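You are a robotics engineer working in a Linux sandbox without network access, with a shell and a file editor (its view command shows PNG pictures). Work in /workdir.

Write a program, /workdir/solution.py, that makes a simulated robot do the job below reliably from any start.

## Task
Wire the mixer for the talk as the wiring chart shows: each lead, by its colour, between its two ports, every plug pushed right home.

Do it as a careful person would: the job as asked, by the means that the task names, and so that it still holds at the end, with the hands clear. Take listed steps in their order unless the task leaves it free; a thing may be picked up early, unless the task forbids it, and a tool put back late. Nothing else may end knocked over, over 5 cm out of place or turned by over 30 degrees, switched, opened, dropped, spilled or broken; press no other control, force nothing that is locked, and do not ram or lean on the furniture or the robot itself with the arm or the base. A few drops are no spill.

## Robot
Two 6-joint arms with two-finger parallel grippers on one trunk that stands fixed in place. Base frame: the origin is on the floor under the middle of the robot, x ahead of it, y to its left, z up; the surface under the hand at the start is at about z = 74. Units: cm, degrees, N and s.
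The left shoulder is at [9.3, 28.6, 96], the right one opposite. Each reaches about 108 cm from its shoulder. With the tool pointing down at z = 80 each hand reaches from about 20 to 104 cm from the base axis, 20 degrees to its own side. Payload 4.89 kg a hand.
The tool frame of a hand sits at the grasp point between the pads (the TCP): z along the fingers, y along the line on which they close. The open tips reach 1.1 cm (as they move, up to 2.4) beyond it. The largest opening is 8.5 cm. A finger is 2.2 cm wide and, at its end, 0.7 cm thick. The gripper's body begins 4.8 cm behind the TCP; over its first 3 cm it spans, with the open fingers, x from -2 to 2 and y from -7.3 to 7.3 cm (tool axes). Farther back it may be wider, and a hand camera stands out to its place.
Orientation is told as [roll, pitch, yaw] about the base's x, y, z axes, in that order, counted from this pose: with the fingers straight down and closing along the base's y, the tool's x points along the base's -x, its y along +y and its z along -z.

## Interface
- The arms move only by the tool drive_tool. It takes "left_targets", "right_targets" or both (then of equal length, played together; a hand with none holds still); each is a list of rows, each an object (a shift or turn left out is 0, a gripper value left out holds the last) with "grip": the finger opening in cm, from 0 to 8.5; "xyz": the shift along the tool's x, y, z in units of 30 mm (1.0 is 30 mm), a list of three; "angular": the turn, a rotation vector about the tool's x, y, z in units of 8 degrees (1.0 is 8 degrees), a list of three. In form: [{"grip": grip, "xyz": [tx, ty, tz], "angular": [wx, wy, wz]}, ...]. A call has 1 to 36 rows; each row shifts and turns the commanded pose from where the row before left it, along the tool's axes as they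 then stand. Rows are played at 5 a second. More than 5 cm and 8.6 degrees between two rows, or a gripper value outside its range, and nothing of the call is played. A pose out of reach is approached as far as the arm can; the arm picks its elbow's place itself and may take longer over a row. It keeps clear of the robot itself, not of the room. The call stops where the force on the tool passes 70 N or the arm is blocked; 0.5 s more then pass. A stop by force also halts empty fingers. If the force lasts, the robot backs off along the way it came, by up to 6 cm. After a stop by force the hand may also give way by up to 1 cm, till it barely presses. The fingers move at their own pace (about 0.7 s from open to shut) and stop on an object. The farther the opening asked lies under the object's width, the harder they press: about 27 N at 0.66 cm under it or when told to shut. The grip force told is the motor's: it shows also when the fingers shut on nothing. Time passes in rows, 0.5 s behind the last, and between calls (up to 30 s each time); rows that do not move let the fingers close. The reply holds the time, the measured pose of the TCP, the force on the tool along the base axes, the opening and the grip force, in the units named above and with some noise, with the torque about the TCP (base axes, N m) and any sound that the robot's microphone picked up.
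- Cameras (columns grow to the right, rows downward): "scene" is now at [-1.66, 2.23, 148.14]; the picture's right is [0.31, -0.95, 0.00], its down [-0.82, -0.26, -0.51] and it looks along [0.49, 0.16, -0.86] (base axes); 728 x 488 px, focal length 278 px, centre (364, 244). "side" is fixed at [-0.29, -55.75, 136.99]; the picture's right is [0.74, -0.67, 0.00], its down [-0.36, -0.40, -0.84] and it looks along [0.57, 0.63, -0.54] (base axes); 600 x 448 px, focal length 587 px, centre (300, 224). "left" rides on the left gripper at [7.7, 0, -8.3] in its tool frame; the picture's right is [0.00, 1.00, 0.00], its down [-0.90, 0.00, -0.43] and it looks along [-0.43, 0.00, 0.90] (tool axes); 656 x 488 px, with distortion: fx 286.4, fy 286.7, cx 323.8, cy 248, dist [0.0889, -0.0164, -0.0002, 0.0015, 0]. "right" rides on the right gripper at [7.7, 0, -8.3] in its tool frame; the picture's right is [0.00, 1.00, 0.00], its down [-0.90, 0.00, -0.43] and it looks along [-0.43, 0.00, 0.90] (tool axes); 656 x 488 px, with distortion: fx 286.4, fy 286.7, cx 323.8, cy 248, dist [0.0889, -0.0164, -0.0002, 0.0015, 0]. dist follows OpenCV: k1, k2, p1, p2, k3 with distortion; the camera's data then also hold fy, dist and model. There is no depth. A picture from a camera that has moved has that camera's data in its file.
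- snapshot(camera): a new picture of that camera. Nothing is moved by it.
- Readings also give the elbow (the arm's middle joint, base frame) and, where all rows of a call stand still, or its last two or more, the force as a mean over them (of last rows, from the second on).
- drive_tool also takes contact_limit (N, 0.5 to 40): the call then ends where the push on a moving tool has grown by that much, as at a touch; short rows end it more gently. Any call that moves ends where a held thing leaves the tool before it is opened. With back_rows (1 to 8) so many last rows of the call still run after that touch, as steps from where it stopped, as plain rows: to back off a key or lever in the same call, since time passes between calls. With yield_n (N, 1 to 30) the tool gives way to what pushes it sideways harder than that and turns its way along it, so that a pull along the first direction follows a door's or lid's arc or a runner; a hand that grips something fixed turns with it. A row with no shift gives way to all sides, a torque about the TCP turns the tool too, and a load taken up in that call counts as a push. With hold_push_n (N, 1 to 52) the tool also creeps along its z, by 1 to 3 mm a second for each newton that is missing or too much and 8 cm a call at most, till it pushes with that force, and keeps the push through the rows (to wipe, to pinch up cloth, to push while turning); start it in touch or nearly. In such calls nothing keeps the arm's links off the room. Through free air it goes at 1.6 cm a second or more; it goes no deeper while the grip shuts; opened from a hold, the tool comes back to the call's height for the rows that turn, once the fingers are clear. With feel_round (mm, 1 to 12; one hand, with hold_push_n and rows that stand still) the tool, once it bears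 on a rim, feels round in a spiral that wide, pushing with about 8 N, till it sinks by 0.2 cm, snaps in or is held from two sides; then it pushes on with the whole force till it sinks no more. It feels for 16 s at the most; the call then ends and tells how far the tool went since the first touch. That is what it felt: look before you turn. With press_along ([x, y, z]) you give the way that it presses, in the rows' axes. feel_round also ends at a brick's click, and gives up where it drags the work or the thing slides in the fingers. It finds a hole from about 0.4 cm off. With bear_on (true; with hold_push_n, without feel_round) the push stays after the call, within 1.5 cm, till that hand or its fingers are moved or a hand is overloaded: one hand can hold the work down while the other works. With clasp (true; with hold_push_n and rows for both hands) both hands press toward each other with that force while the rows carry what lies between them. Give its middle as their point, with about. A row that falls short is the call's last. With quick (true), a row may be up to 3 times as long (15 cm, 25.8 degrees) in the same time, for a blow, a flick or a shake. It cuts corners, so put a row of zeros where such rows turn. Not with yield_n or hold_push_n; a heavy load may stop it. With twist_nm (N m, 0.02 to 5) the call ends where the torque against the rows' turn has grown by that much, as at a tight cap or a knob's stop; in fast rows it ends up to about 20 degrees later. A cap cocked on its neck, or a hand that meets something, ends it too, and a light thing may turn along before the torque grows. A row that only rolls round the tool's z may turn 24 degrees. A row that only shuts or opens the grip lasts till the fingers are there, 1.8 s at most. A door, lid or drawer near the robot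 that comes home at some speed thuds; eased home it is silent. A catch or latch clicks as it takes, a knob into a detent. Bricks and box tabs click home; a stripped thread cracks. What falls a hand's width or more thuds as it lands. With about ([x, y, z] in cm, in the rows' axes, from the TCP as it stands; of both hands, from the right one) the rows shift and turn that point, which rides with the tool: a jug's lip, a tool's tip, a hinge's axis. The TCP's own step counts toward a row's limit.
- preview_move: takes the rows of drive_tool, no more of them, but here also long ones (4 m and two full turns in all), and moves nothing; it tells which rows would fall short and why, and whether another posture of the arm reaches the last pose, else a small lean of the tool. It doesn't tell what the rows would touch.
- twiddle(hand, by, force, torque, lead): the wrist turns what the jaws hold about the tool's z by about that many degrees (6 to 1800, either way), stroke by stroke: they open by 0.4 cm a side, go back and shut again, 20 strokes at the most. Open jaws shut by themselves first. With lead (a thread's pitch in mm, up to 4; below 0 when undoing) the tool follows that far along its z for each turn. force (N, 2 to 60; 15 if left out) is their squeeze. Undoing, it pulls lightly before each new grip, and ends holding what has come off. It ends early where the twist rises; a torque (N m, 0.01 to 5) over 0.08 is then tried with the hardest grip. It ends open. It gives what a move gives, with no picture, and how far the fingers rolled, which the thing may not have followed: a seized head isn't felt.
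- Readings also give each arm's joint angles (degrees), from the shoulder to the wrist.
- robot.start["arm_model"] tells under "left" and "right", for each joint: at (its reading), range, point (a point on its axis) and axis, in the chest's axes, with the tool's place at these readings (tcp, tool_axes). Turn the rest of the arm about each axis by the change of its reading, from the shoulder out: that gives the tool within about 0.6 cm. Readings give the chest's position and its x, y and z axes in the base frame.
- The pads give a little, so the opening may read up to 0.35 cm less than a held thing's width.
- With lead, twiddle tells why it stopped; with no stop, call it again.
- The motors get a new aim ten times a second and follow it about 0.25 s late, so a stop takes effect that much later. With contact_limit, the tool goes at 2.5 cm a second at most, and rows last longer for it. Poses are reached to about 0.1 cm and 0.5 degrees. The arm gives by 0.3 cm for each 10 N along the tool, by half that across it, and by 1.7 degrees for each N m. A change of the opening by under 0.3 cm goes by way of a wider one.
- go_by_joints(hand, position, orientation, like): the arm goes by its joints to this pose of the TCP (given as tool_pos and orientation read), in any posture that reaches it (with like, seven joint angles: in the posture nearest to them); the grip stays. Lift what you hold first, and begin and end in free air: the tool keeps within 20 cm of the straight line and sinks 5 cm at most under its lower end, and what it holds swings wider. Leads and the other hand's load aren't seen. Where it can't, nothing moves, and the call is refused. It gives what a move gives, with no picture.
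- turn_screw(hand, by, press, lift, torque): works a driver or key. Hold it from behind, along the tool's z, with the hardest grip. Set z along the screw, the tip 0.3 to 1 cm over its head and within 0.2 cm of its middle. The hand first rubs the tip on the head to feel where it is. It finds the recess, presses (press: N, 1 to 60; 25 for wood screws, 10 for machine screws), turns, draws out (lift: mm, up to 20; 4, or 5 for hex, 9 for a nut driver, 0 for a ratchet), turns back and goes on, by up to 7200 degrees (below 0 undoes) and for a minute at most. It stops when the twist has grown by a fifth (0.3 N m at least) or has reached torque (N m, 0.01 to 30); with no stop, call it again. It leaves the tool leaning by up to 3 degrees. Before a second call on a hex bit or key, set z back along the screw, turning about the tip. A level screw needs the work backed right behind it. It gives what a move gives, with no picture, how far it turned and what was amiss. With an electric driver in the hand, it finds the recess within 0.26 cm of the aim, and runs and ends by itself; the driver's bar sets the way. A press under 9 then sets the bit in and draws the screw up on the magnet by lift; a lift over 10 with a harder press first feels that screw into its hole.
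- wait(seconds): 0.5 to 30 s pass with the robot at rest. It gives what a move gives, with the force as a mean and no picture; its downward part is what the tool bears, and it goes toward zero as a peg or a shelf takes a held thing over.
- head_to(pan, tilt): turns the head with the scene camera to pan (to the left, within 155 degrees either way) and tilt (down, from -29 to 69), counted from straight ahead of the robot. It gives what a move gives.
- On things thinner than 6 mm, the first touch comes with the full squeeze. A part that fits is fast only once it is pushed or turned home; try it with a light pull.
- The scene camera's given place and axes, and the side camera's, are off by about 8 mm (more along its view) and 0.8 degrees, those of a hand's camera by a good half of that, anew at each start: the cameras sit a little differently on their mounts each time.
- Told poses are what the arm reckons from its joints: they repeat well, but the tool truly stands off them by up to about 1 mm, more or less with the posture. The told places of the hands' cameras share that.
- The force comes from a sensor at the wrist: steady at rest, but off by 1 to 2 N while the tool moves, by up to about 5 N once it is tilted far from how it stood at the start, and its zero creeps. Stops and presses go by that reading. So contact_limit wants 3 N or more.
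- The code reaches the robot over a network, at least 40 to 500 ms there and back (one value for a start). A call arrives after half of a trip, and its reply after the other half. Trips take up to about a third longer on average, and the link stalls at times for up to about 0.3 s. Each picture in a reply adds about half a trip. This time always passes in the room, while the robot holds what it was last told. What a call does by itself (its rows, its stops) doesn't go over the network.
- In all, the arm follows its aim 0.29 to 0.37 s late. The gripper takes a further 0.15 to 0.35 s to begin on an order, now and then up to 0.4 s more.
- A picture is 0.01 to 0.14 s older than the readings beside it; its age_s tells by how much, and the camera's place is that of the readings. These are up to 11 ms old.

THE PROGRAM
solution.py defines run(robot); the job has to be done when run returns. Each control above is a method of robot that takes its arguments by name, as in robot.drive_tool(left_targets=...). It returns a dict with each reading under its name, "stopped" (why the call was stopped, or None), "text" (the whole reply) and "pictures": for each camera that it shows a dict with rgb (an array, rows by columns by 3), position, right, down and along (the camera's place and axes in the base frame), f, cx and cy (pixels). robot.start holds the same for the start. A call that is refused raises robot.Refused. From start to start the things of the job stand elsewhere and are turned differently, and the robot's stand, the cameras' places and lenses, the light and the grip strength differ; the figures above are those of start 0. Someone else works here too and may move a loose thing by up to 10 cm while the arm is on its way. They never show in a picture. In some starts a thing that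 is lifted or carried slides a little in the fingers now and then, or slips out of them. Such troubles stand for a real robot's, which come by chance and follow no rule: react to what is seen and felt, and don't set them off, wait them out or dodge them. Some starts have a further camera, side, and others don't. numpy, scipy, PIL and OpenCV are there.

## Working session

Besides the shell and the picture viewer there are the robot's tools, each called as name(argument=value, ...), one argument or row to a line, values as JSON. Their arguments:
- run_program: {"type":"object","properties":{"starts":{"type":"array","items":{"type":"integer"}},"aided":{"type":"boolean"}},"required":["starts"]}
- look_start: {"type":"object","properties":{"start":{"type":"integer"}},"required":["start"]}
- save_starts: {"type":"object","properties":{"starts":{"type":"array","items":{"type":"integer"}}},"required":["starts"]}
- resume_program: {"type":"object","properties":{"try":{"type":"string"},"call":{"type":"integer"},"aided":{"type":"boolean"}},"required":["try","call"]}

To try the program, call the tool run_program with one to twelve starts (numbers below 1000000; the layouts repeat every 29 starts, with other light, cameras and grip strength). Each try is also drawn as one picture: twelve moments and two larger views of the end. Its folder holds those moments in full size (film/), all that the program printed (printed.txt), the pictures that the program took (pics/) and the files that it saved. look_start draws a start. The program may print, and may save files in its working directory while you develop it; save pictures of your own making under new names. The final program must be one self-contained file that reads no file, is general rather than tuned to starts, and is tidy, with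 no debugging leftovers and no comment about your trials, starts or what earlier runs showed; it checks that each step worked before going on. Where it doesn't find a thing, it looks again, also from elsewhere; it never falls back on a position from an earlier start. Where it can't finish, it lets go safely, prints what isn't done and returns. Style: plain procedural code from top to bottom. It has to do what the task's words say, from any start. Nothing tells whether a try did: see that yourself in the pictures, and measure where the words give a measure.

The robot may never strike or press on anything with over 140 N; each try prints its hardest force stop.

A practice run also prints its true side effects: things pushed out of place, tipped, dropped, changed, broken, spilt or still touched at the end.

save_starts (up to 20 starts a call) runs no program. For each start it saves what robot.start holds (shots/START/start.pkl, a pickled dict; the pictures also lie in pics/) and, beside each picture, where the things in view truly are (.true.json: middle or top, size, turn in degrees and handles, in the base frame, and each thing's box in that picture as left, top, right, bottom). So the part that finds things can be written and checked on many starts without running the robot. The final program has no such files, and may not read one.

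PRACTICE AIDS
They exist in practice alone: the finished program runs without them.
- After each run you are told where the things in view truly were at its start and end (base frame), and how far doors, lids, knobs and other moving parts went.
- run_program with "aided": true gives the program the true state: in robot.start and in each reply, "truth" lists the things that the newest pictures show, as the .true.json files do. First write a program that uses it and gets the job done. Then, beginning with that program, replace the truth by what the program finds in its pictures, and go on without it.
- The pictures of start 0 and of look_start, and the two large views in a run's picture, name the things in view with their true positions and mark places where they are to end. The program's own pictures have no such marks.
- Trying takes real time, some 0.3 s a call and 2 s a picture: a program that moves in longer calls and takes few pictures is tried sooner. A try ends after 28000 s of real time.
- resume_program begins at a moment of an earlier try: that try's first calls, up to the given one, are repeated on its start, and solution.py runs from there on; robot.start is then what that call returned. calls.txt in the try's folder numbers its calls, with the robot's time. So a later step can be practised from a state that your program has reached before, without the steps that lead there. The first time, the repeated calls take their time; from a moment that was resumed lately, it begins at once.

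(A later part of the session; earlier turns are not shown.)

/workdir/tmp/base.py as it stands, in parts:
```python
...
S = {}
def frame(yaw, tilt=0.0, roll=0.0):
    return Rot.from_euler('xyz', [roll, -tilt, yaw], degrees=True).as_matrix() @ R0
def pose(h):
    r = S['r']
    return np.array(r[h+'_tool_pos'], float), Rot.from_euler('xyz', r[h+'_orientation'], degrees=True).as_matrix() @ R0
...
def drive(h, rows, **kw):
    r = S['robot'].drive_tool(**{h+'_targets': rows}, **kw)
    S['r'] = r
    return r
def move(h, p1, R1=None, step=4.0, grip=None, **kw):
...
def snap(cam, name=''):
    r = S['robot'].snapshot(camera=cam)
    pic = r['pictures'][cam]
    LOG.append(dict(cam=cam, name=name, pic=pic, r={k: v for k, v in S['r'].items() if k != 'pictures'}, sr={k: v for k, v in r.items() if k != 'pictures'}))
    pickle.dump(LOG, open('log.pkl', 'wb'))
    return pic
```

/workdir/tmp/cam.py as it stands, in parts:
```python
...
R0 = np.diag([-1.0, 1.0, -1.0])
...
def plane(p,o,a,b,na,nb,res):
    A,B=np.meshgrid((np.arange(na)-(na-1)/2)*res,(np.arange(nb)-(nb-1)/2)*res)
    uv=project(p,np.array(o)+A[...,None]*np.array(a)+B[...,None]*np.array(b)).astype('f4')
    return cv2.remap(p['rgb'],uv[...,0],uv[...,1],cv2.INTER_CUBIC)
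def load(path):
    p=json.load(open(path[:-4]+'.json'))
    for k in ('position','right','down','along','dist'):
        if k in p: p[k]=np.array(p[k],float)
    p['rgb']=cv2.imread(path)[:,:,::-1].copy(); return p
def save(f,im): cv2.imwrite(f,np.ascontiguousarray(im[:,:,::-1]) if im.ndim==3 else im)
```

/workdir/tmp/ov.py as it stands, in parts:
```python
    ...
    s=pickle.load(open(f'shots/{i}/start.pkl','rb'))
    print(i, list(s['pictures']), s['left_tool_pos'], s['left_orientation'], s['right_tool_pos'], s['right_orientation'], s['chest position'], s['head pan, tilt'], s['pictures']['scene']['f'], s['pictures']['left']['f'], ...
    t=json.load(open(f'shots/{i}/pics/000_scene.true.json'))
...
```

View /workdir/tmp/a.png

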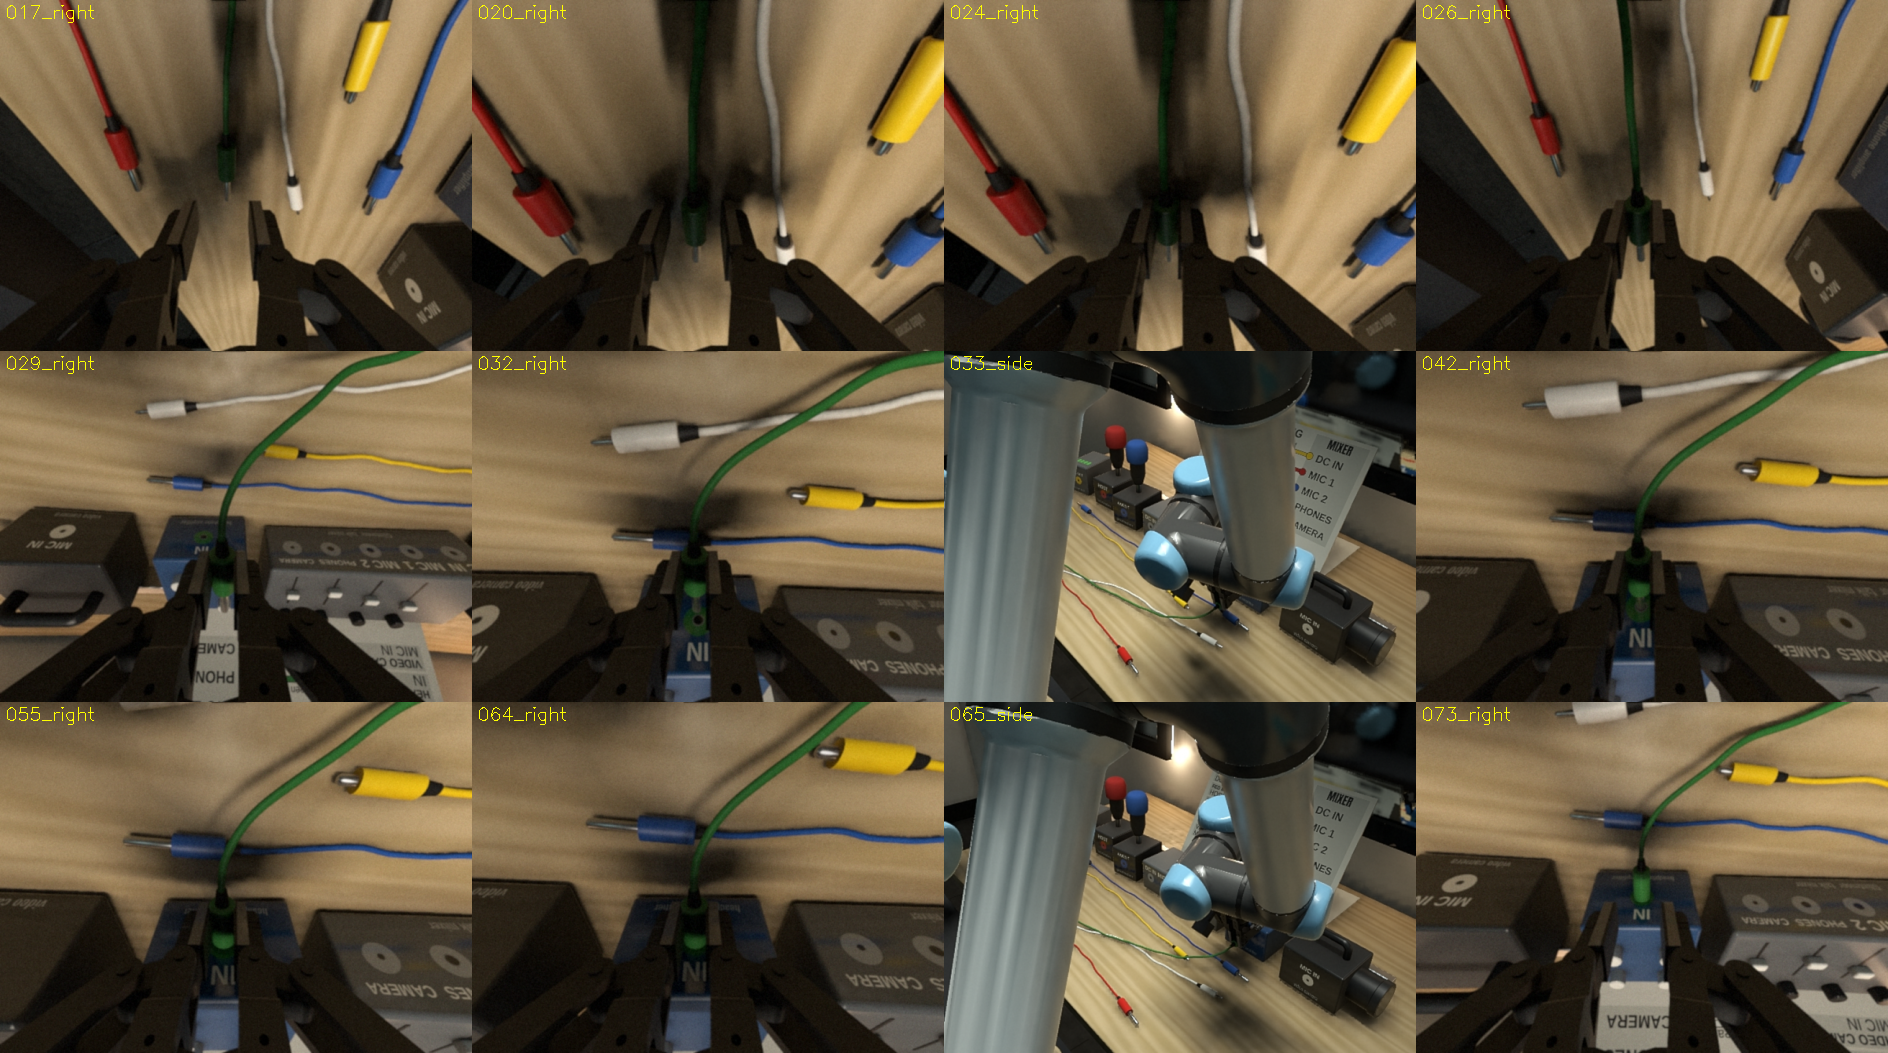

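```bash
cd /workdir; cat tmp/base.py > solution.py; cat >> solution.py <<'E'
def run(robot):
    S['robot'] = robot; S['r'] = robot.start
    h = 'right'
    move('left', [40, 55, 115])
    side = robot.start['pictures']['side']
    c = side['position'] + 58*side['along'] + 8*side['down']
    x = -side['along']; z = side['down']
    R = np.c_[x, np.cross(z, x), z]
    move(h, [40, -15, 108])
    for g in (2.2, 0.0):
        move(h, c, R, grip=g)
        drive(h, [{}, {}])
        snap('side')
    y = side['along']
    R = np.c_[np.cross(y, z), y, z]
    move(h, c, R, grip=2.2)
    snap('side')
E
```

```text
(no output)
```

run_program(
  starts=[0],
)

```text
start 0: the program ran to its end; ended at 14 s after 10 calls; force stops 0; side effects: none; picture: runs/005_start0/film.png
truly, at the start (base frame, cm): yellow lead middle [47.7, 22.1, 74.3]; yellow plug middle [49.3, 48.4, 74.6], turned 172.0 degrees; yellow plug middle [46.0, -4.2, 74.6], turned 4.0 degrees; red lead middle [33.2, 17.8, 74.4]; red plug middle [39.9, 44.3, 74.7], turned 26.0 degrees; red plug middle [29.3, -9.2, 74.7], turned -175.0 degrees; blue lead middle [50.7, 12.6, 74.3]; blue plug middle [51.1, 40.0, 74.7], turned -160.0 degrees; blue plug middle [50.1, -14.8, 74.7], turned -6.0 degrees; green lead middle [36.5, 15.2, 74.3]; green plug middle [35.0, 41.3, 74.7], turned -34.0 degrees; green plug middle [37.1, -11.4, 74.7], turned 167.0 degrees; white lead middle [37.3, 10.5, 74.3]; white plug middle [30.8, 36.1, 74.6], turned -163.0 degrees; white plug middle [43.1, -15.3, 74.6], turned -165.0 degrees; headphone amplifier middle [59.9, -11.6, 78.5], turned -86.0 degrees
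truly, at the end (base frame, cm): yellow lead middle [47.7, 22.1, 74.3]; yellow plug middle [49.3, 48.4, 74.6], turned 172.0 degrees; yellow plug middle [46.0, -4.2, 74.6], turned 4.0 degrees; red lead middle [33.2, 17.8, 74.4]; red plug middle [39.9, 44.3, 74.7], turned 26.0 degrees; red plug middle [29.3, -9.2, 74.7], turned -175.0 degrees; blue lead middle [50.7, 12.6, 74.3]; blue plug middle [51.1, 40.0, 74.7], turned -160.0 degrees; blue plug middle [50.1, -14.8, 74.7], turned -6.0 degrees; green lead middle [36.5, 15.2, 74.3]; green plug middle [35.0, 41.3, 74.7], turned -34.0 degrees; green plug middle [37.1, -11.4, 74.7], turned 167.0 degrees; white lead middle [37.3, 10.5, 74.3]; white plug middle [30.8, 36.1, 74.6], turned -163.0 degrees; white plug middle [43.1, -15.3, 74.6], turned -165.0 degrees; video camera middle [60.2, -29.8, 80.3], turned -90.0 degrees
left to [ 40.  55. 115.] err [ 0.   -0.06  0.  ] [-0.1 -0.2 -0. ] stop None F [-0.5, -0.1, -0.5] w 8.51 t 2.3 []
right to [ 40. -15. 108.] err [-0.01 -0.08 -0.08] [ 0.1 -0.2  0. ] stop None F [-0.3, -0.8, -0.2] w 8.51 t 4.1 []
right to [ 29.67 -22.56  99.19] err [-0.04  0.04  0.09] [-0.05  0.15  0.12] stop None F [-0.4, -0.3, 0.3] w 2.2 t 6.5 []
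right to [ 29.67 -22.56  99.19] err [-0.02 -0.06 -0.  ] [-0.11  0.09  0.07] stop None F [-0.7, -0.4, 1.3] w 0.0 t 9.4 []
right to [ 29.67 -22.56  99.19] err [ 0.01 -0.04 -0.01] [ 0.04  0.1  -0.33] stop None F [-1.2, -0.6, 0.6] w 2.2 t 13.8 []
```

```bash
cd /workdir; cat > tmp/t3.py <<'E'
import sys; sys.path.insert(0,'tmp')
from cam import *
L=pickle.load(open('runs/005_start0/log.pkl','rb'))
ims=[]
for k,e in enumerate(L):
    p=e['pic']; r=e['r']; c=np.array(r['right_tool_pos']); R=Rot.from_euler('xyz',r['right_orientation'],degrees=True).as_matrix()@R0
    a=R[:,1] if k<2 else R[:,0]
    im=plane(p,c-8*R[:,2],a,R[:,2],600,660,1/25)
    im=(255*(im/255.)**0.6).astype('u1')
    for g in range(-12,13,2):
        x=int(299.5+25*g); cv2.line(im,(x,0),(x,660),(0,255,255) if g==0 else (90,160,90),1); cv2.putText(im,str(g),(x,655),0,.4,(255,0,0),1)
    for g in range(-20,5,2):
        y=int(329.5+25*(g+8)); cv2.line(im,(0,y),(600,y),(0,255,255) if g==0 else (90,160,90),1); cv2.putText(im,str(g),(0,y),0,.4,(255,0,0),1)
    ims.append(im)
save('tmp/a.png',np.hstack(ims))
E
python3 tmp/t3.py
```

```text
(no output)
```

View /workdir/tmp/a.png

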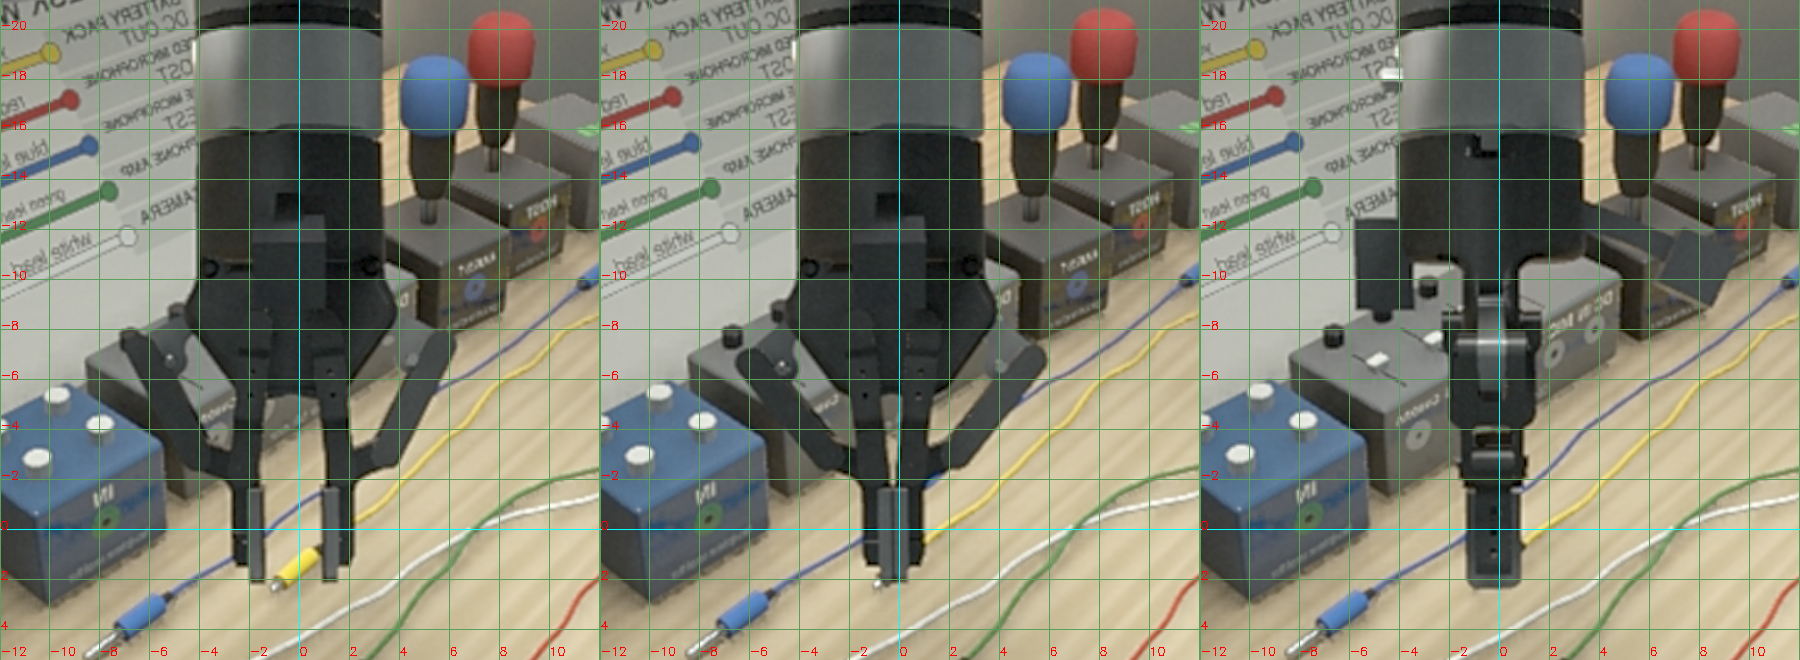

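```bash
cd /workdir; cat tmp/base.py > solution.py; cat >> solution.py <<'E'
def run(robot):
    S['robot'] = robot; S['r'] = robot.start
    T = {}
    for h, s in (('left', 1), ('right', -1)):
        p, R = pose(h)
        move(h, [p[0], p[1], max(p[2], 107)])
        move(h, [36, s*40, 107])
    for h, s in (('left', 1), ('right', -1)):
        move(h, [36, s*34, 99], frame(0, 30))
        snap(h)
        move(h, [36, s*2, 99], frame(0, 30))
        snap(h)
        move(h, [36, s*22, 103], frame(0, 0))
        snap(h)
        move(h, [36, s*22, 88], frame(0, 0))
        snap(h)
        move(h, [38, s*28, 88], frame(0, 25))
        snap(h)
        move(h, [36, s*45, 105], frame(0, 0))
E
```

```text
(no output)
```

run_program(
  starts=[30,31,33,34,38,41,42,44,49,50,52,54],
  aided=true,
)

```text
start 30: the program ran to its end; ended at 29 s after 26 calls; force stops 0; side effects: none; picture: runs/006_start30/film.png
truly, at the start (base frame, cm): yellow lead middle [51.7, 5.0, 74.3]; yellow plug middle [51.1, 31.0, 74.6], turned -16.0 degrees; yellow plug middle [49.4, -21.0, 74.6], turned -81.0 degrees; red lead middle [41.1, 3.6, 74.3]; red plug middle [40.2, 30.6, 74.7], turned -168.0 degrees; red plug middle [40.2, -23.4, 74.7], turned -136.0 degrees; blue lead middle [54.7, 6.1, 74.3]; blue plug middle [54.2, 33.5, 74.7], turned -159.0 degrees; blue plug middle [55.0, -21.3, 74.7], turned -4.0 degrees; green lead middle [39.0, 7.1, 74.3]; green plug middle [43.9, 33.4, 74.7], turned -164.0 degrees; green plug middle [34.0, -19.5, 74.7], turned -92.0 degrees; white lead middle [49.5, -5.3, 74.3]; white plug middle [46.5, 20.9, 74.6], turned -175.0 degrees; white plug middle [52.2, -31.6, 74.6], turned -38.0 degrees; guest microphone middle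 [63.0, 17.2, 84.6], turned -94.0 degrees
truly, at the end (base frame, cm): yellow lead middle [51.7, 5.0, 74.3]; yellow plug middle [51.1, 31.0, 74.6], turned -16.0 degrees; yellow plug middle [49.4, -21.0, 74.6], turned -81.0 degrees; red lead middle [41.1, 3.6, 74.3]; red plug middle [40.2, 30.6, 74.7], turned -168.0 degrees; red plug middle [40.2, -23.4, 74.7], turned -136.0 degrees; blue lead middle [54.7, 6.1, 74.3]; blue plug middle [54.2, 33.5, 74.7], turned -159.0 degrees; blue plug middle [55.0, -21.3, 74.7], turned -4.0 degrees; green lead middle [39.0, 7.1, 74.3]; green plug middle [43.9, 33.4, 74.7], turned -164.0 degrees; green plug middle [34.0, -19.5, 74.7], turned -92.0 degrees; white lead middle [49.5, -5.3, 74.3]; white plug middle [46.5, 20.9, 74.6], turned -175.0 degrees; white plug middle [52.2, -31.6, 74.6], turned -38.0 degrees; video camera middle [63.4, -37.8, 80.3], turned -89.0 degrees
left to [ 56.48  24.33 111.08] err [0. 0. 0.] [0. 0. 0.] stop None F [0.4, 0.2, -0.2] w 8.52 t 0.9 []
left to [ 36.  40. 107.] err [-0.04 -0.07  0.01] [-0.2 -0.2 -0. ] stop None F [0.5, 0.2, 0.3] w 8.52 t 3.0 []
right to [ 51.54 -22.02 109.32] err [ 0.   -0.02 -0.01] [0. 0. 0.] stop None F [0.4, -0.2, -0.5] w 8.52 t 3.9 []
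right to [ 36. -40. 107.] err [-0.06  0.07 -0.08] [ 0.2 -0.2  0. ] stop None F [0.5, 0.3, 0.3] w 8.52 t 5.8 []
left to [36. 34. 99.] err [-0.04  0.09  0.05] [0.09 0.3  0.25] stop None F [1.1, 0.0, 0.6] w 8.52 t 7.3 []
left to [36.  2. 99.] err [-0.09 -0.08 -0.07] [ 0.17 -0.2  -0.2 ] stop None F [-0.2, 0.5, 1.0] w 8.52 t 10.1 []
left to [ 36.  22. 103.] err [-0.05  0.06  0.  ] [-0.5 -0.2 -0.2] stop None F [-0.4, -0.3, 0.0] w 8.52 t 12.1 []
left to [36. 22. 88.] err [-0.01  0.13  0.04] [0.2 0.1 0.2] stop None F [0.2, 0.6, 1.3] w 8.52 t 13.8 []
left to [38. 28. 88.] err [ 0.09 -0.05 -0.01] [-0.   0.1  0.1] stop None F [0.3, -0.5, -0.2] w 8.52 t 15.4 []
left to [ 36.  45. 105.] err [-0.14  0.    0.02] [-0.2 -0.2 -0.3] stop None F [0.3, -0.1, 0.7] w 8.52 t 17.6 []
right to [ 36. -34.  99.] err [ 0.05 -0.07  0.03] [-0.26  0.1  -0.25] stop None F [1.5, 0.2, 0.5] w 8.52 t 19.1 []
right to [36. -2. 99.] err [-0.21 -0.05  0.06] [ 0.26 -0.2   0.15] stop None F [1.0, 0.5, 0.8] w 8.52 t 21.9 []
right to [ 36. -22. 103.] err [0.   0.07 0.05] [0.3 0.1 0.3] stop None F [0.0, -0.3, 0.0] w 8.52 t 23.9 []
right to [ 36. -22.  88.] err [ 0.05 -0.09  0.04] [-0.1  0.2 -0.2] stop None F [0.7, 0.2, 0.5] w 8.52 t 25.6 []
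right to [ 38. -28.  88.] err [ 0.03 -0.04  0.03] [-0.  -0.  -0.1] stop None F [1.4, 1.3, 0.3] w 8.52 t 27.2 []
right to [ 36. -45. 105.] err [-0.01  0.09  0.05] [ 0.  -0.4  0.3] stop None F [0.1, 0.1, 0.1] w 8.52 t 29.4 []

start 31: the program ran to its end; ended at 31 s after 26 calls; force stops 0; side effects: none; picture: runs/006_start31/film.png
truly, at the start (base frame, cm): yellow lead middle [47.0, 1.4, 74.4]; yellow plug middle [41.8, 27.2, 74.6], turned -73.0 degrees; yellow plug middle [52.2, -24.2, 74.6], turned -68.0 degrees; red lead middle [39.9, 9.3, 74.3]; red plug middle [45.5, 36.2, 74.7], turned -179.0 degrees; red plug middle [34.4, -17.5, 74.7], turned 81.0 degrees; blue lead middle [56.5, 3.7, 74.3]; blue plug middle [56.0, 31.1, 74.7], turned -158.0 degrees; blue plug middle [56.8, -23.7, 74.7], turned -4.0 degrees; green lead middle [47.2, -9.1, 74.3]; green plug middle [42.7, 17.8, 74.7], turned 5.0 degrees; green plug middle [52.6, -35.9, 74.7], turned -179.0 degrees; white lead middle [44.7, -7.2, 74.3]; white plug middle [45.1, 19.1, 74.6], turned 174.0 degrees; white plug middle [48.5, -32.2, 74.6], turned 29.0 degrees; host microphone middle [63.7, 32.2, 84.6], turned -97.0 degrees
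truly, at the end (base frame, cm): yellow lead middle [47.0, 1.4, 74.4]; yellow plug middle [41.8, 27.2, 74.6], turned -73.0 degrees; yellow plug middle [52.2, -24.2, 74.6], turned -68.0 degrees; red lead middle [39.9, 9.3, 74.3]; red plug middle [45.5, 36.2, 74.7], turned -179.0 degrees; red plug middle [34.4, -17.5, 74.7], turned 81.0 degrees; blue lead middle [56.5, 3.7, 74.3]; blue plug middle [56.0, 31.1, 74.7], turned -158.0 degrees; blue plug middle [56.8, -23.7, 74.7], turned -4.0 degrees; green lead middle [47.2, -9.1, 74.3]; green plug middle [42.7, 17.8, 74.7], turned 5.0 degrees; green plug middle [52.6, -35.9, 74.7], turned -179.0 degrees; white lead middle [44.7, -7.2, 74.3]; white plug middle [45.1, 19.1, 74.6], turned 174.0 degrees; white plug middle [48.5, -32.2, 74.6], turned 29.0 degrees; battery pack middle [60.6, 43.8, 78.4], turned -61.0 degrees
left to [ 57.31  29.63 108.54] err [ 0.    0.   -0.01] [0. 0. 0.] stop None F [-0.1, 0.0, -0.2] w 8.52 t 1.5 []
left to [ 36.  40. 107.] err [-0.02  0.01 -0.04] [-0.1 -0.2 -0. ] stop None F [0.0, -0.2, 0.2] w 8.52 t 3.5 []
right to [ 54.53 -12.94 110.19] err [-0.01 -0.01  0.  ] [0. 0. 0.] stop None F [0.1, -0.3, 0.3] w 8.52 t 4.4 []
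right to [ 36. -40. 107.] err [-0.07  0.07 -0.03] [ 0.1 -0.1  0. ] stop None F [0.1, -0.1, 0.5] w 8.52 t 6.9 []
left to [36. 34. 99.] err [-0.06  0.02  0.02] [-0.09  0.1   0.15] stop None F [1.3, 2.1, 0.4] w 8.52 t 8.4 []
left to [36.  2. 99.] err [-0.02 -0.04 -0.15] [ 0.17  0.1  -0.  ] stop None F [1.2, 2.6, -0.1] w 8.52 t 11.2 []
left to [ 36.  22. 103.] err [-0.01  0.07 -0.02] [-0.5 -0.3  0.1] stop None F [-0.2, 0.0, 0.2] w 8.52 t 13.3 []
left to [36. 22. 88.] err [0.03 0.1  0.03] [ 0.4 -0.  -0.3] stop None F [-0.2, 0.0, 0.5] w 8.52 t 15.0 []
left to [38. 28. 88.] err [-0.08 -0.02 -0.05] [-0.09  0.1  -0.04] stop None F [0.7, 1.3, 0.1] w 8.52 t 16.9 []
left to [ 36.  45. 105.] err [-0.01 -0.06  0.03] [-0.3 -0.2 -0. ] stop None F [-0.1, -0.3, -0.5] w 8.52 t 19.3 []
right to [ 36. -34.  99.] err [ 0.07 -0.04  0.01] [ 0.   0.1 -0.1] stop None F [2.9, -1.2, 0.7] w 8.52 t 20.8 []
right to [36. -2. 99.] err [-0.08  0.01  0.06] [-0.09 -0.1  -0.15] stop None F [3.1, -1.1, 0.3] w 8.52 t 23.4 []
right to [ 36. -22. 103.] err [ 0.01 -0.1  -0.01] [ 0.6 -0.4  0.3] stop None F [0.1, 0.6, 0.3] w 8.52 t 25.5 []
right to [ 36. -22.  88.] err [-0.01 -0.08  0.01] [-0.4  0.4 -0.2] stop None F [-0.3, 0.2, 0.6] w 8.52 t 27.2 []
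right to [ 38. -28.  88.] err [ 0.04  0.02 -0.07] [0.09 0.2  0.04] stop None F [2.3, -0.2, 0.5] w 8.52 t 28.9 []
right to [ 36. -45. 105.] err [-0.09  0.02  0.04] [ 0.2 -0.6  0.3] stop None F [0.0, 0.4, 0.2] w 8.52 t 31.2 []

start 33: the program ran to its end; ended at 36 s after 26 calls; force stops 0; side effects: none; picture: runs/006_start33/film.png
truly, at the start (base frame, cm): yellow lead middle [42.0, -7.7, 74.3]; yellow plug middle [42.4, 18.6, 74.6], turned 175.0 degrees; yellow plug middle [41.5, -34.1, 74.6], turned 7.0 degrees; red lead middle [25.2, -14.7, 74.3]; red plug middle [25.0, 12.7, 74.7], turned -146.0 degrees; red plug middle [25.3, -42.1, 74.7], turned -72.0 degrees; blue lead middle [47.2, -5.2, 74.3]; blue plug middle [47.0, 22.2, 74.7], turned -158.0 degrees; blue plug middle [47.3, -32.6, 74.7], turned -5.0 degrees; green lead middle [35.5, -19.9, 74.3]; green plug middle [33.6, 7.4, 74.7], turned -165.0 degrees; green plug middle [37.2, -47.3, 74.7], turned -168.0 degrees; white lead middle [33.0, -6.3, 74.3]; white plug middle [31.6, 20.2, 74.6], turned -174.0 degrees; white plug middle [34.3, -32.9, 74.6], turned -171.0 degrees; guest microphone middle [54.1, 11.4, 84.6], turned -83.0 degrees
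truly, at the end (base frame, cm): yellow lead middle [42.0, -7.7, 74.3]; yellow plug middle [42.4, 18.6, 74.6], turned 175.0 degrees; yellow plug middle [41.5, -34.1, 74.6], turned 7.0 degrees; red lead middle [25.2, -14.7, 74.3]; red plug middle [25.0, 12.7, 74.7], turned -146.0 degrees; red plug middle [25.3, -42.1, 74.7], turned -72.0 degrees; blue lead middle [47.2, -5.2, 74.3]; blue plug middle [47.0, 22.2, 74.7], turned -158.0 degrees; blue plug middle [47.3, -32.6, 74.7], turned -5.0 degrees; green lead middle [35.5, -19.9, 74.3]; green plug middle [33.6, 7.4, 74.7], turned -165.0 degrees; green plug middle [37.2, -47.3, 74.7], turned -168.0 degrees; white lead middle [33.0, -6.3, 74.3]; white plug middle [31.6, 20.2, 74.6], turned -174.0 degrees; white plug middle [34.3, -32.9, 74.6], turned -171.0 degrees; battery pack middle [49.9, 33.8, 78.4], turned -68.0 degrees
left to [ 54.27  14.04 109.64] err [0. 0. 0.] [0. 0. 0.] stop None F [0.1, 0.3, 0.1] w 8.5 t 1.0 []
left to [ 36.  40. 107.] err [ 0.05 -0.03 -0.04] [-0.2 -0.1 -0. ] stop None F [0.0, 0.2, 0.2] w 8.5 t 3.6 []
right to [ 57.56 -37.72 109.37] err [ 0.    0.   -0.01] [-0.1 -0.  -0. ] stop None F [-0.5, -0.3, -0.5] w 8.5 t 4.7 []
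right to [ 36. -40. 107.] err [-0.03  0.04 -0.05] [ 0.1 -0.2  0. ] stop None F [-0.3, -0.2, -0.4] w 8.5 t 6.8 []
left to [36. 34. 99.] err [0.03 0.03 0.  ] [-0.   0.3  0.2] stop None F [0.7, 1.7, 1.6] w 8.5 t 8.5 []
left to [36.  2. 99.] err [-0.14 -0.06  0.02] [-0.  -0.1 -0.1] stop None F [1.1, 2.2, 1.2] w 8.5 t 11.7 []
left to [ 36.  22. 103.] err [0.04 0.02 0.04] [-0.5 -0.3 -0.3] stop None F [0.0, -0.8, 0.6] w 8.5 t 14.2 []
left to [36. 22. 88.] err [ 0.    0.16 -0.01] [0.4 0.  0.2] stop None F [0.2, -0.2, 0.4] w 8.5 t 16.3 []
left to [38. 28. 88.] err [ 0.05 -0.03  0.02] [-0.   0.1  0.1] stop None F [1.0, 1.0, 1.5] w 8.5 t 18.5 []
left to [ 36.  45. 105.] err [-0.11 -0.06  0.  ] [ 0.1 -0.1 -0.3] stop None F [0.4, 0.1, -0.1] w 8.5 t 21.2 []
right to [ 36. -34.  99.] err [ 0.01 -0.04  0.02] [-0.17 -0.1  -0.1 ] stop None F [-0.2, -1.0, -0.5] w 8.5 t 22.9 []
right to [36. -2. 99.] err [-0.07  0.04  0.08] [0.  0.2 0. ] stop None F [-0.4, -1.0, -0.5] w 8.5 t 26.2 []
right to [ 36. -22. 103.] err [ 0.02 -0.03 -0.03] [ 0.5 -0.1  0.1] stop None F [-0.1, -0.1, -0.1] w 8.5 t 28.8 []
right to [ 36. -22.  88.] err [-0.02 -0.17  0.03] [-0.5  0.1  0.1] stop None F [-0.1, 0.0, 0.4] w 8.5 t 30.9 []
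right to [ 38. -28.  88.] err [0.01 0.02 0.03] [ 0.18 -0.   -0.32] stop None F [-0.6, -0.2, -0.6] w 8.5 t 33.0 []
right to [ 36. -45. 105.] err [-0.04  0.01  0.01] [-0.1 -0.5 -0. ] stop None F [-0.2, 0.2, -0.1] w 8.5 t 35.8 []

start 34: the program ran to its end; ended at 33 s after 26 calls; force stops 0; side effects: none; picture: runs/006_start34/film.png
truly, at the start (base frame, cm): yellow lead middle [40.2, 19.7, 74.3]; yellow plug middle [39.1, 46.0, 74.6], turned 155.0 degrees; yellow plug middle [38.3, -6.4, 74.6], turned -12.0 degrees; red lead middle [27.4, 6.2, 74.3]; red plug middle [28.8, 33.5, 74.7], turned -154.0 degrees; red plug middle [26.0, -21.2, 74.7], turned -115.0 degrees; blue lead middle [46.1, 12.7, 74.3]; blue plug middle [46.1, 40.1, 74.7], turned -159.0 degrees; blue plug middle [46.0, -14.7, 74.7], turned -5.0 degrees; green lead middle [35.7, -3.6, 74.3]; green plug middle [29.9, 23.2, 74.7], turned -157.0 degrees; green plug middle [41.4, -30.4, 74.7], turned -157.0 degrees; white lead middle [42.8, 5.2, 74.3]; white plug middle [43.2, 31.8, 74.6], turned -177.0 degrees; white plug middle [42.2, -21.4, 74.6], turned 178.0 degrees; host microphone middle [53.7, 37.0, 84.6], turned -94.0 degrees
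truly, at the end (base frame, cm): yellow lead middle [40.2, 19.7, 74.3]; yellow plug middle [39.1, 46.0, 74.6], turned 155.0 degrees; yellow plug middle [38.3, -6.4, 74.6], turned -12.0 degrees; red lead middle [27.4, 6.2, 74.3]; red plug middle [28.8, 33.5, 74.7], turned -154.0 degrees; red plug middle [26.0, -21.2, 74.7], turned -115.0 degrees; blue lead middle [46.1, 12.7, 74.3]; blue plug middle [46.1, 40.1, 74.7], turned -159.0 degrees; blue plug middle [46.0, -14.7, 74.7], turned -5.0 degrees; green lead middle [35.7, -3.6, 74.3]; green plug middle [29.9, 23.2, 74.7], turned -157.0 degrees; green plug middle [41.4, -30.4, 74.7], turned -157.0 degrees; white lead middle [42.8, 5.2, 74.3]; white plug middle [43.2, 31.8, 74.6], turned -177.0 degrees; white plug middle [42.2, -21.4, 74.6], turned 178.0 degrees; host microphone middle [53.7, 37.0, 84.6], turned -94.0 degrees
left to [ 52.53  44.69 110.71] err [0. 0. 0.] [0. 0. 0.] stop None F [0.1, 0.1, 0.0] w 8.51 t 0.9 []
left to [ 36.  40. 107.] err [-0.01 -0.04 -0.03] [ 0.  -0.1  0. ] stop None F [-0.4, -0.2, 0.1] w 8.51 t 2.8 []
right to [ 54.43 -13.31 110.06] err [ 0.01  0.   -0.01] [0. 0. 0.] stop None F [-0.1, 0.0, 0.4] w 8.51 t 3.7 []
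right to [ 36. -40. 107.] err [-0.08  0.02  0.07] [ 0.2 -0.2  0.1] stop None F [0.1, -0.1, -0.1] w 8.51 t 6.3 []
left to [36. 34. 99.] err [-0.08 -0.03  0.05] [-0.09 -0.    0.25] stop None F [-0.8, 1.8, 1.5] w 8.51 t 7.8 []
left to [36.  2. 99.] err [-0.06  0.04 -0.05] [-0.09  0.1  -0.15] stop None F [-0.6, 2.2, 1.2] w 8.51 t 11.2 []
left to [ 36.  22. 103.] err [-0.03  0.09  0.03] [-0.2 -0.4 -0.3] stop None F [-0.3, -0.2, -0.4] w 8.51 t 13.3 []
left to [36. 22. 88.] err [-0.05 -0.03 -0.06] [0.3 0.2 0.2] stop None F [0.2, 0.8, -0.1] w 8.51 t 15.9 []
left to [38. 28. 88.] err [-0.02  0.08  0.06] [0.09 0.2  0.04] stop None F [-0.4, 1.6, 0.5] w 8.51 t 17.7 []
left to [ 36.  45. 105.] err [-0.04 -0.01 -0.04] [-0.  -0.4 -0.2] stop None F [-0.3, 0.0, -0.2] w 8.51 t 20.2 []
right to [ 36. -34.  99.] err [ 0.01 -0.02  0.04] [ 0.09  0.2  -0.05] stop None F [0.4, -1.1, -1.7] w 8.51 t 21.7 []
right to [36. -2. 99.] err [-0.12  0.08 -0.12] [-0.26 -0.2   0.05] stop None F [0.0, -0.9, -1.2] w 8.51 t 24.7 []
right to [ 36. -22. 103.] err [ 0.04 -0.03 -0.03] [ 0.4 -0.2  0.1] stop None F [0.3, 0.2, 0.0] w 8.51 t 26.8 []
right to [ 36. -22.  88.] err [-0.04 -0.13  0.03] [-0.1  0.2  0.1] stop None F [0.0, -0.2, 0.7] w 8.51 t 28.6 []
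right to [ 38. -28.  88.] err [ 0.04  0.   -0.04] [-0.36  0.1   0.03] stop None F [0.2, -0.6, -1.7] w 8.51 t 30.4 []
right to [ 36. -45. 105.] err [-0.21 -0.05  0.02] [ 0.2 -0.3 -0.1] stop None F [-0.4, 0.3, -0.1] w 8.51 t 32.7 []

start 38: the program ran to its end; ended at 31 s after 26 calls; force stops 0; side effects: none; picture: runs/006_start38/film.png
truly, at the start (base frame, cm): yellow lead middle [46.7, 9.9, 74.3]; yellow plug middle [47.0, 36.3, 74.6], turned 175.0 degrees; yellow plug middle [46.3, -16.5, 74.6], turned 7.0 degrees; red lead middle [29.6, 7.9, 74.3]; red plug middle [28.0, 35.2, 74.7], turned 7.0 degrees; red plug middle [31.8, -19.4, 74.7], turned 22.0 degrees; blue lead middle [48.8, -10.6, 74.3]; blue plug middle [51.2, 16.8, 74.7], turned -164.0 degrees; blue plug middle [46.3, -37.8, 74.7], turned -10.0 degrees; green lead middle [34.0, -3.6, 74.3]; green plug middle [38.6, 22.7, 74.7], turned -114.0 degrees; green plug middle [36.2, -30.7, 74.7], turned 170.0 degrees; white lead middle [37.6, -4.6, 74.2]; white plug middle [34.5, 21.8, 74.6], turned 164.0 degrees; white plug middle [40.6, -31.1, 74.6], turned 139.0 degrees; host microphone middle [57.9, 26.9, 84.6], turned -92.0 degrees
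truly, at the end (base frame, cm): yellow lead middle [46.7, 9.9, 74.3]; yellow plug middle [47.0, 36.3, 74.6], turned 175.0 degrees; yellow plug middle [46.3, -16.5, 74.6], turned 7.0 degrees; red lead middle [29.6, 7.9, 74.3]; red plug middle [28.0, 35.2, 74.7], turned 7.0 degrees; red plug middle [31.8, -19.4, 74.7], turned 22.0 degrees; blue lead middle [48.8, -10.6, 74.3]; blue plug middle [51.2, 16.8, 74.7], turned -164.0 degrees; blue plug middle [46.3, -37.8, 74.7], turned -10.0 degrees; green lead middle [34.0, -3.6, 74.3]; green plug middle [38.6, 22.7, 74.7], turned -114.0 degrees; green plug middle [36.2, -30.7, 74.7], turned 170.0 degrees; white lead middle [37.6, -4.6, 74.2]; white plug middle [34.5, 21.8, 74.6], turned 164.0 degrees; white plug middle [40.6, -31.1, 74.6], turned 139.0 degrees; video camera middle [59.2, -38.9, 80.3], turned -92.0 degrees
left to [ 60.33  24.49 107.  ] err [ 0.   -0.06 -0.03] [-0.  -0.1  0. ] stop None F [0.4, 0.1, -1.0] w 8.51 t 1.2 []
left to [ 36.  40. 107.] err [ 0.07 -0.04  0.  ] [-0.1 -0.1 -0. ] stop None F [0.3, -0.1, -0.2] w 8.51 t 3.5 []
right to [ 65.85 -30.27 109.03] err [ 0.   -0.01  0.  ] [0. 0. 0.] stop None F [0.2, 0.5, 0.5] w 8.51 t 4.5 []
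right to [ 36. -40. 107.] err [-0.04  0.06 -0.07] [ 0.1 -0.2  0. ] stop None F [0.4, 2.0, -0.3] w 8.51 t 6.8 []
left to [36. 34. 99.] err [-0.05  0.07  0.1 ] [0.  0.1 0. ] stop None F [1.6, 1.0, -1.4] w 8.51 t 8.4 []
left to [36.  2. 99.] err [ 0.03  0.01 -0.03] [0.09 0.   0.25] stop None F [1.1, 1.0, -1.6] w 8.51 t 11.1 []
left to [ 36.  22. 103.] err [ 0.04 -0.04 -0.03] [-0.5 -0.1 -0.3] stop None F [0.2, 0.0, -0.2] w 8.51 t 13.1 []
left to [36. 22. 88.] err [0.05 0.13 0.06] [0.4 0.  0. ] stop None F [0.6, 0.0, 0.4] w 8.51 t 14.7 []
left to [38. 28. 88.] err [ 0.03  0.02 -0.05] [-0.  -0.1 -0.1] stop None F [1.2, 0.5, -1.1] w 8.51 t 16.4 []
left to [ 36.  45. 105.] err [-0.07 -0.01 -0.02] [-0.1 -0.1  0.1] stop None F [0.2, -0.2, -0.7] w 8.51 t 18.6 []
right to [ 36. -34.  99.] err [ 0.02 -0.06  0.08] [ 0.09  0.1  -0.15] stop None F [-0.2, 1.0, -0.2] w 8.51 t 20.1 []
right to [36. -2. 99.] err [-0.08 -0.04 -0.07] [-0.09  0.   -0.25] stop None F [-0.8, 0.8, 0.0] w 8.51 t 22.8 []
right to [ 36. -22. 103.] err [ 0.08  0.01 -0.08] [ 0.1 -0.2  0.7] stop None F [0.6, 0.6, 0.0] w 8.51 t 24.8 []
right to [ 36. -22.  88.] err [ 0.02 -0.08  0.08] [-0.2  0.  -0.3] stop None F [1.0, 0.1, 0.6] w 8.51 t 26.4 []
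right to [ 38. -28.  88.] err [ 0.01  0.05 -0.05] [0.45 0.1  0.01] stop None F [-0.1, 0.1, 0.2] w 8.51 t 28.0 []
right to [ 36. -45. 105.] err [-0.07  0.08  0.09] [-0.3 -0.4  0.1] stop None F [0.2, 0.7, 0.6] w 8.51 t 30.5 []

start 41: the program ran to its end; ended at 41 s after 26 calls; force stops 0; side effects: none; picture: runs/006_start41/film.png
truly, at the start (base frame, cm): yellow lead middle [42.4, -13.5, 74.3]; yellow plug middle [43.3, 12.8, 74.6], turned 177.0 degrees; yellow plug middle [46.3, -39.1, 74.6], turned -69.0 degrees; red lead middle [29.2, -3.0, 74.3]; red plug middle [30.9, 22.9, 74.7], turned -151.0 degrees; red plug middle [26.4, -29.6, 74.7], turned -128.0 degrees; blue lead middle [45.0, -22.9, 74.3]; blue plug middle [44.1, 4.5, 74.7], turned 139.0 degrees; blue plug middle [45.8, -50.3, 74.7], turned -6.0 degrees; green lead middle [30.0, -4.9, 74.3]; green plug middle [26.0, 22.1, 74.7], turned -148.0 degrees; green plug middle [33.9, -31.9, 74.7], turned -149.0 degrees; white lead middle [38.0, -24.3, 74.3]; white plug middle [39.1, 2.0, 74.6], turned 173.0 degrees; white plug middle [40.2, -50.7, 74.6], turned -70.0 degrees; guest microphone middle [53.7, 6.8, 84.6], turned -88.0 degrees
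truly, at the end (base frame, cm): yellow lead middle [42.4, -13.5, 74.3]; yellow plug middle [43.3, 12.8, 74.6], turned 177.0 degrees; yellow plug middle [46.3, -39.1, 74.6], turned -69.0 degrees; red lead middle [29.2, -3.0, 74.3]; red plug middle [30.9, 22.9, 74.7], turned -151.0 degrees; red plug middle [26.4, -29.6, 74.7], turned -128.0 degrees; blue lead middle [45.0, -22.9, 74.3]; blue plug middle [44.1, 4.5, 74.7], turned 139.0 degrees; blue plug middle [45.8, -50.3, 74.7], turned -6.0 degrees; green lead middle [30.0, -4.9, 74.3]; green plug middle [26.0, 22.1, 74.7], turned -148.0 degrees; green plug middle [33.9, -31.9, 74.7], turned -149.0 degrees; white lead middle [38.0, -24.3, 74.3]; white plug middle [39.1, 2.0, 74.6], turned 173.0 degrees; white plug middle [40.2, -50.7, 74.6], turned -70.0 degrees; video camera middle [54.6, -48.4, 80.3], turned -95.0 degrees
left to [ 55.18   9.81 107.94] err [0. 0. 0.] [0. 0. 0.] stop None F [0.3, -0.2, 0.0] w 8.53 t 1.1 []
left to [ 36.  40. 107.] err [-0.03 -0.03  0.  ] [-0.2 -0.2 -0. ] stop None F [0.5, -0.1, 0.0] w 8.53 t 4.0 []
right to [ 56.44 -56.29 110.59] err [ 0.    0.   -0.01] [0. 0. 0.] stop None F [-0.4, 0.0, -0.8] w 8.53 t 5.3 []
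right to [ 36. -40. 107.] err [ 0.02  0.01 -0.02] [-0.1 -0.1 -0.1] stop None F [0.3, 0.1, -0.2] w 8.53 t 7.8 []
left to [36. 34. 99.] err [-0.07  0.05  0.01] [-0.  -0.   0.2] stop None F [0.8, 0.0, -0.1] w 8.53 t 9.7 []
left to [36.  2. 99.] err [-0.16 -0.06 -0.01] [ 0.17  0.1  -0.1 ] stop None F [0.9, -0.2, -0.4] w 8.53 t 13.1 []
left to [ 36.  22. 103.] err [ 0.07 -0.02 -0.01] [-0.4 -0.5 -0.3] stop None F [0.3, -0.2, 0.0] w 8.53 t 15.9 []
left to [36. 22. 88.] err [0.   0.08 0.01] [-0.   0.6  0.2] stop None F [0.6, -0.2, 0.6] w 8.53 t 18.4 []
left to [38. 28. 88.] err [-0.09  0.03  0.01] [ 0.18 -0.   -0.22] stop None F [0.2, 0.2, -0.8] w 8.53 t 20.8 []
left to [ 36.  45. 105.] err [-0.05  0.08 -0.03] [ 0.1 -0.1  0. ] stop None F [0.2, -0.1, -0.4] w 8.53 t 24.8 []
right to [ 36. -34.  99.] err [-0.03 -0.03  0.03] [ 0.   0.2 -0.2] stop None F [0.5, -0.8, 0.2] w 8.53 t 26.7 []
right to [36. -2. 99.] err [-0.17  0.06 -0.04] [-0.26 -0.1   0.15] stop None F [0.2, -1.3, 0.5] w 8.53 t 30.1 []
right to [ 36. -22. 103.] err [ 0.03 -0.09 -0.08] [ 0.5 -0.1  0.1] stop None F [-0.4, -0.2, -0.1] w 8.53 t 33.2 []
right to [ 36. -22.  88.] err [ 0.03 -0.12  0.07] [-0.1  0.3  0.1] stop None F [0.1, -0.1, 0.1] w 8.53 t 35.7 []
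right to [ 38. -28.  88.] err [-0.02  0.12 -0.05] [-0.09  0.1  -0.14] stop None F [-0.4, -0.2, -0.6] w 8.53 t 38.1 []
right to [ 36. -45. 105.] err [-0.08  0.    0.07] [-0.1 -0.4  0.2] stop None F [0.1, -0.5, 0.3] w 8.53 t 41.2 []

start 42: the program ran to its end; ended at 33 s after 26 calls; force stops 0; side effects: none; picture: runs/006_start42/film.png
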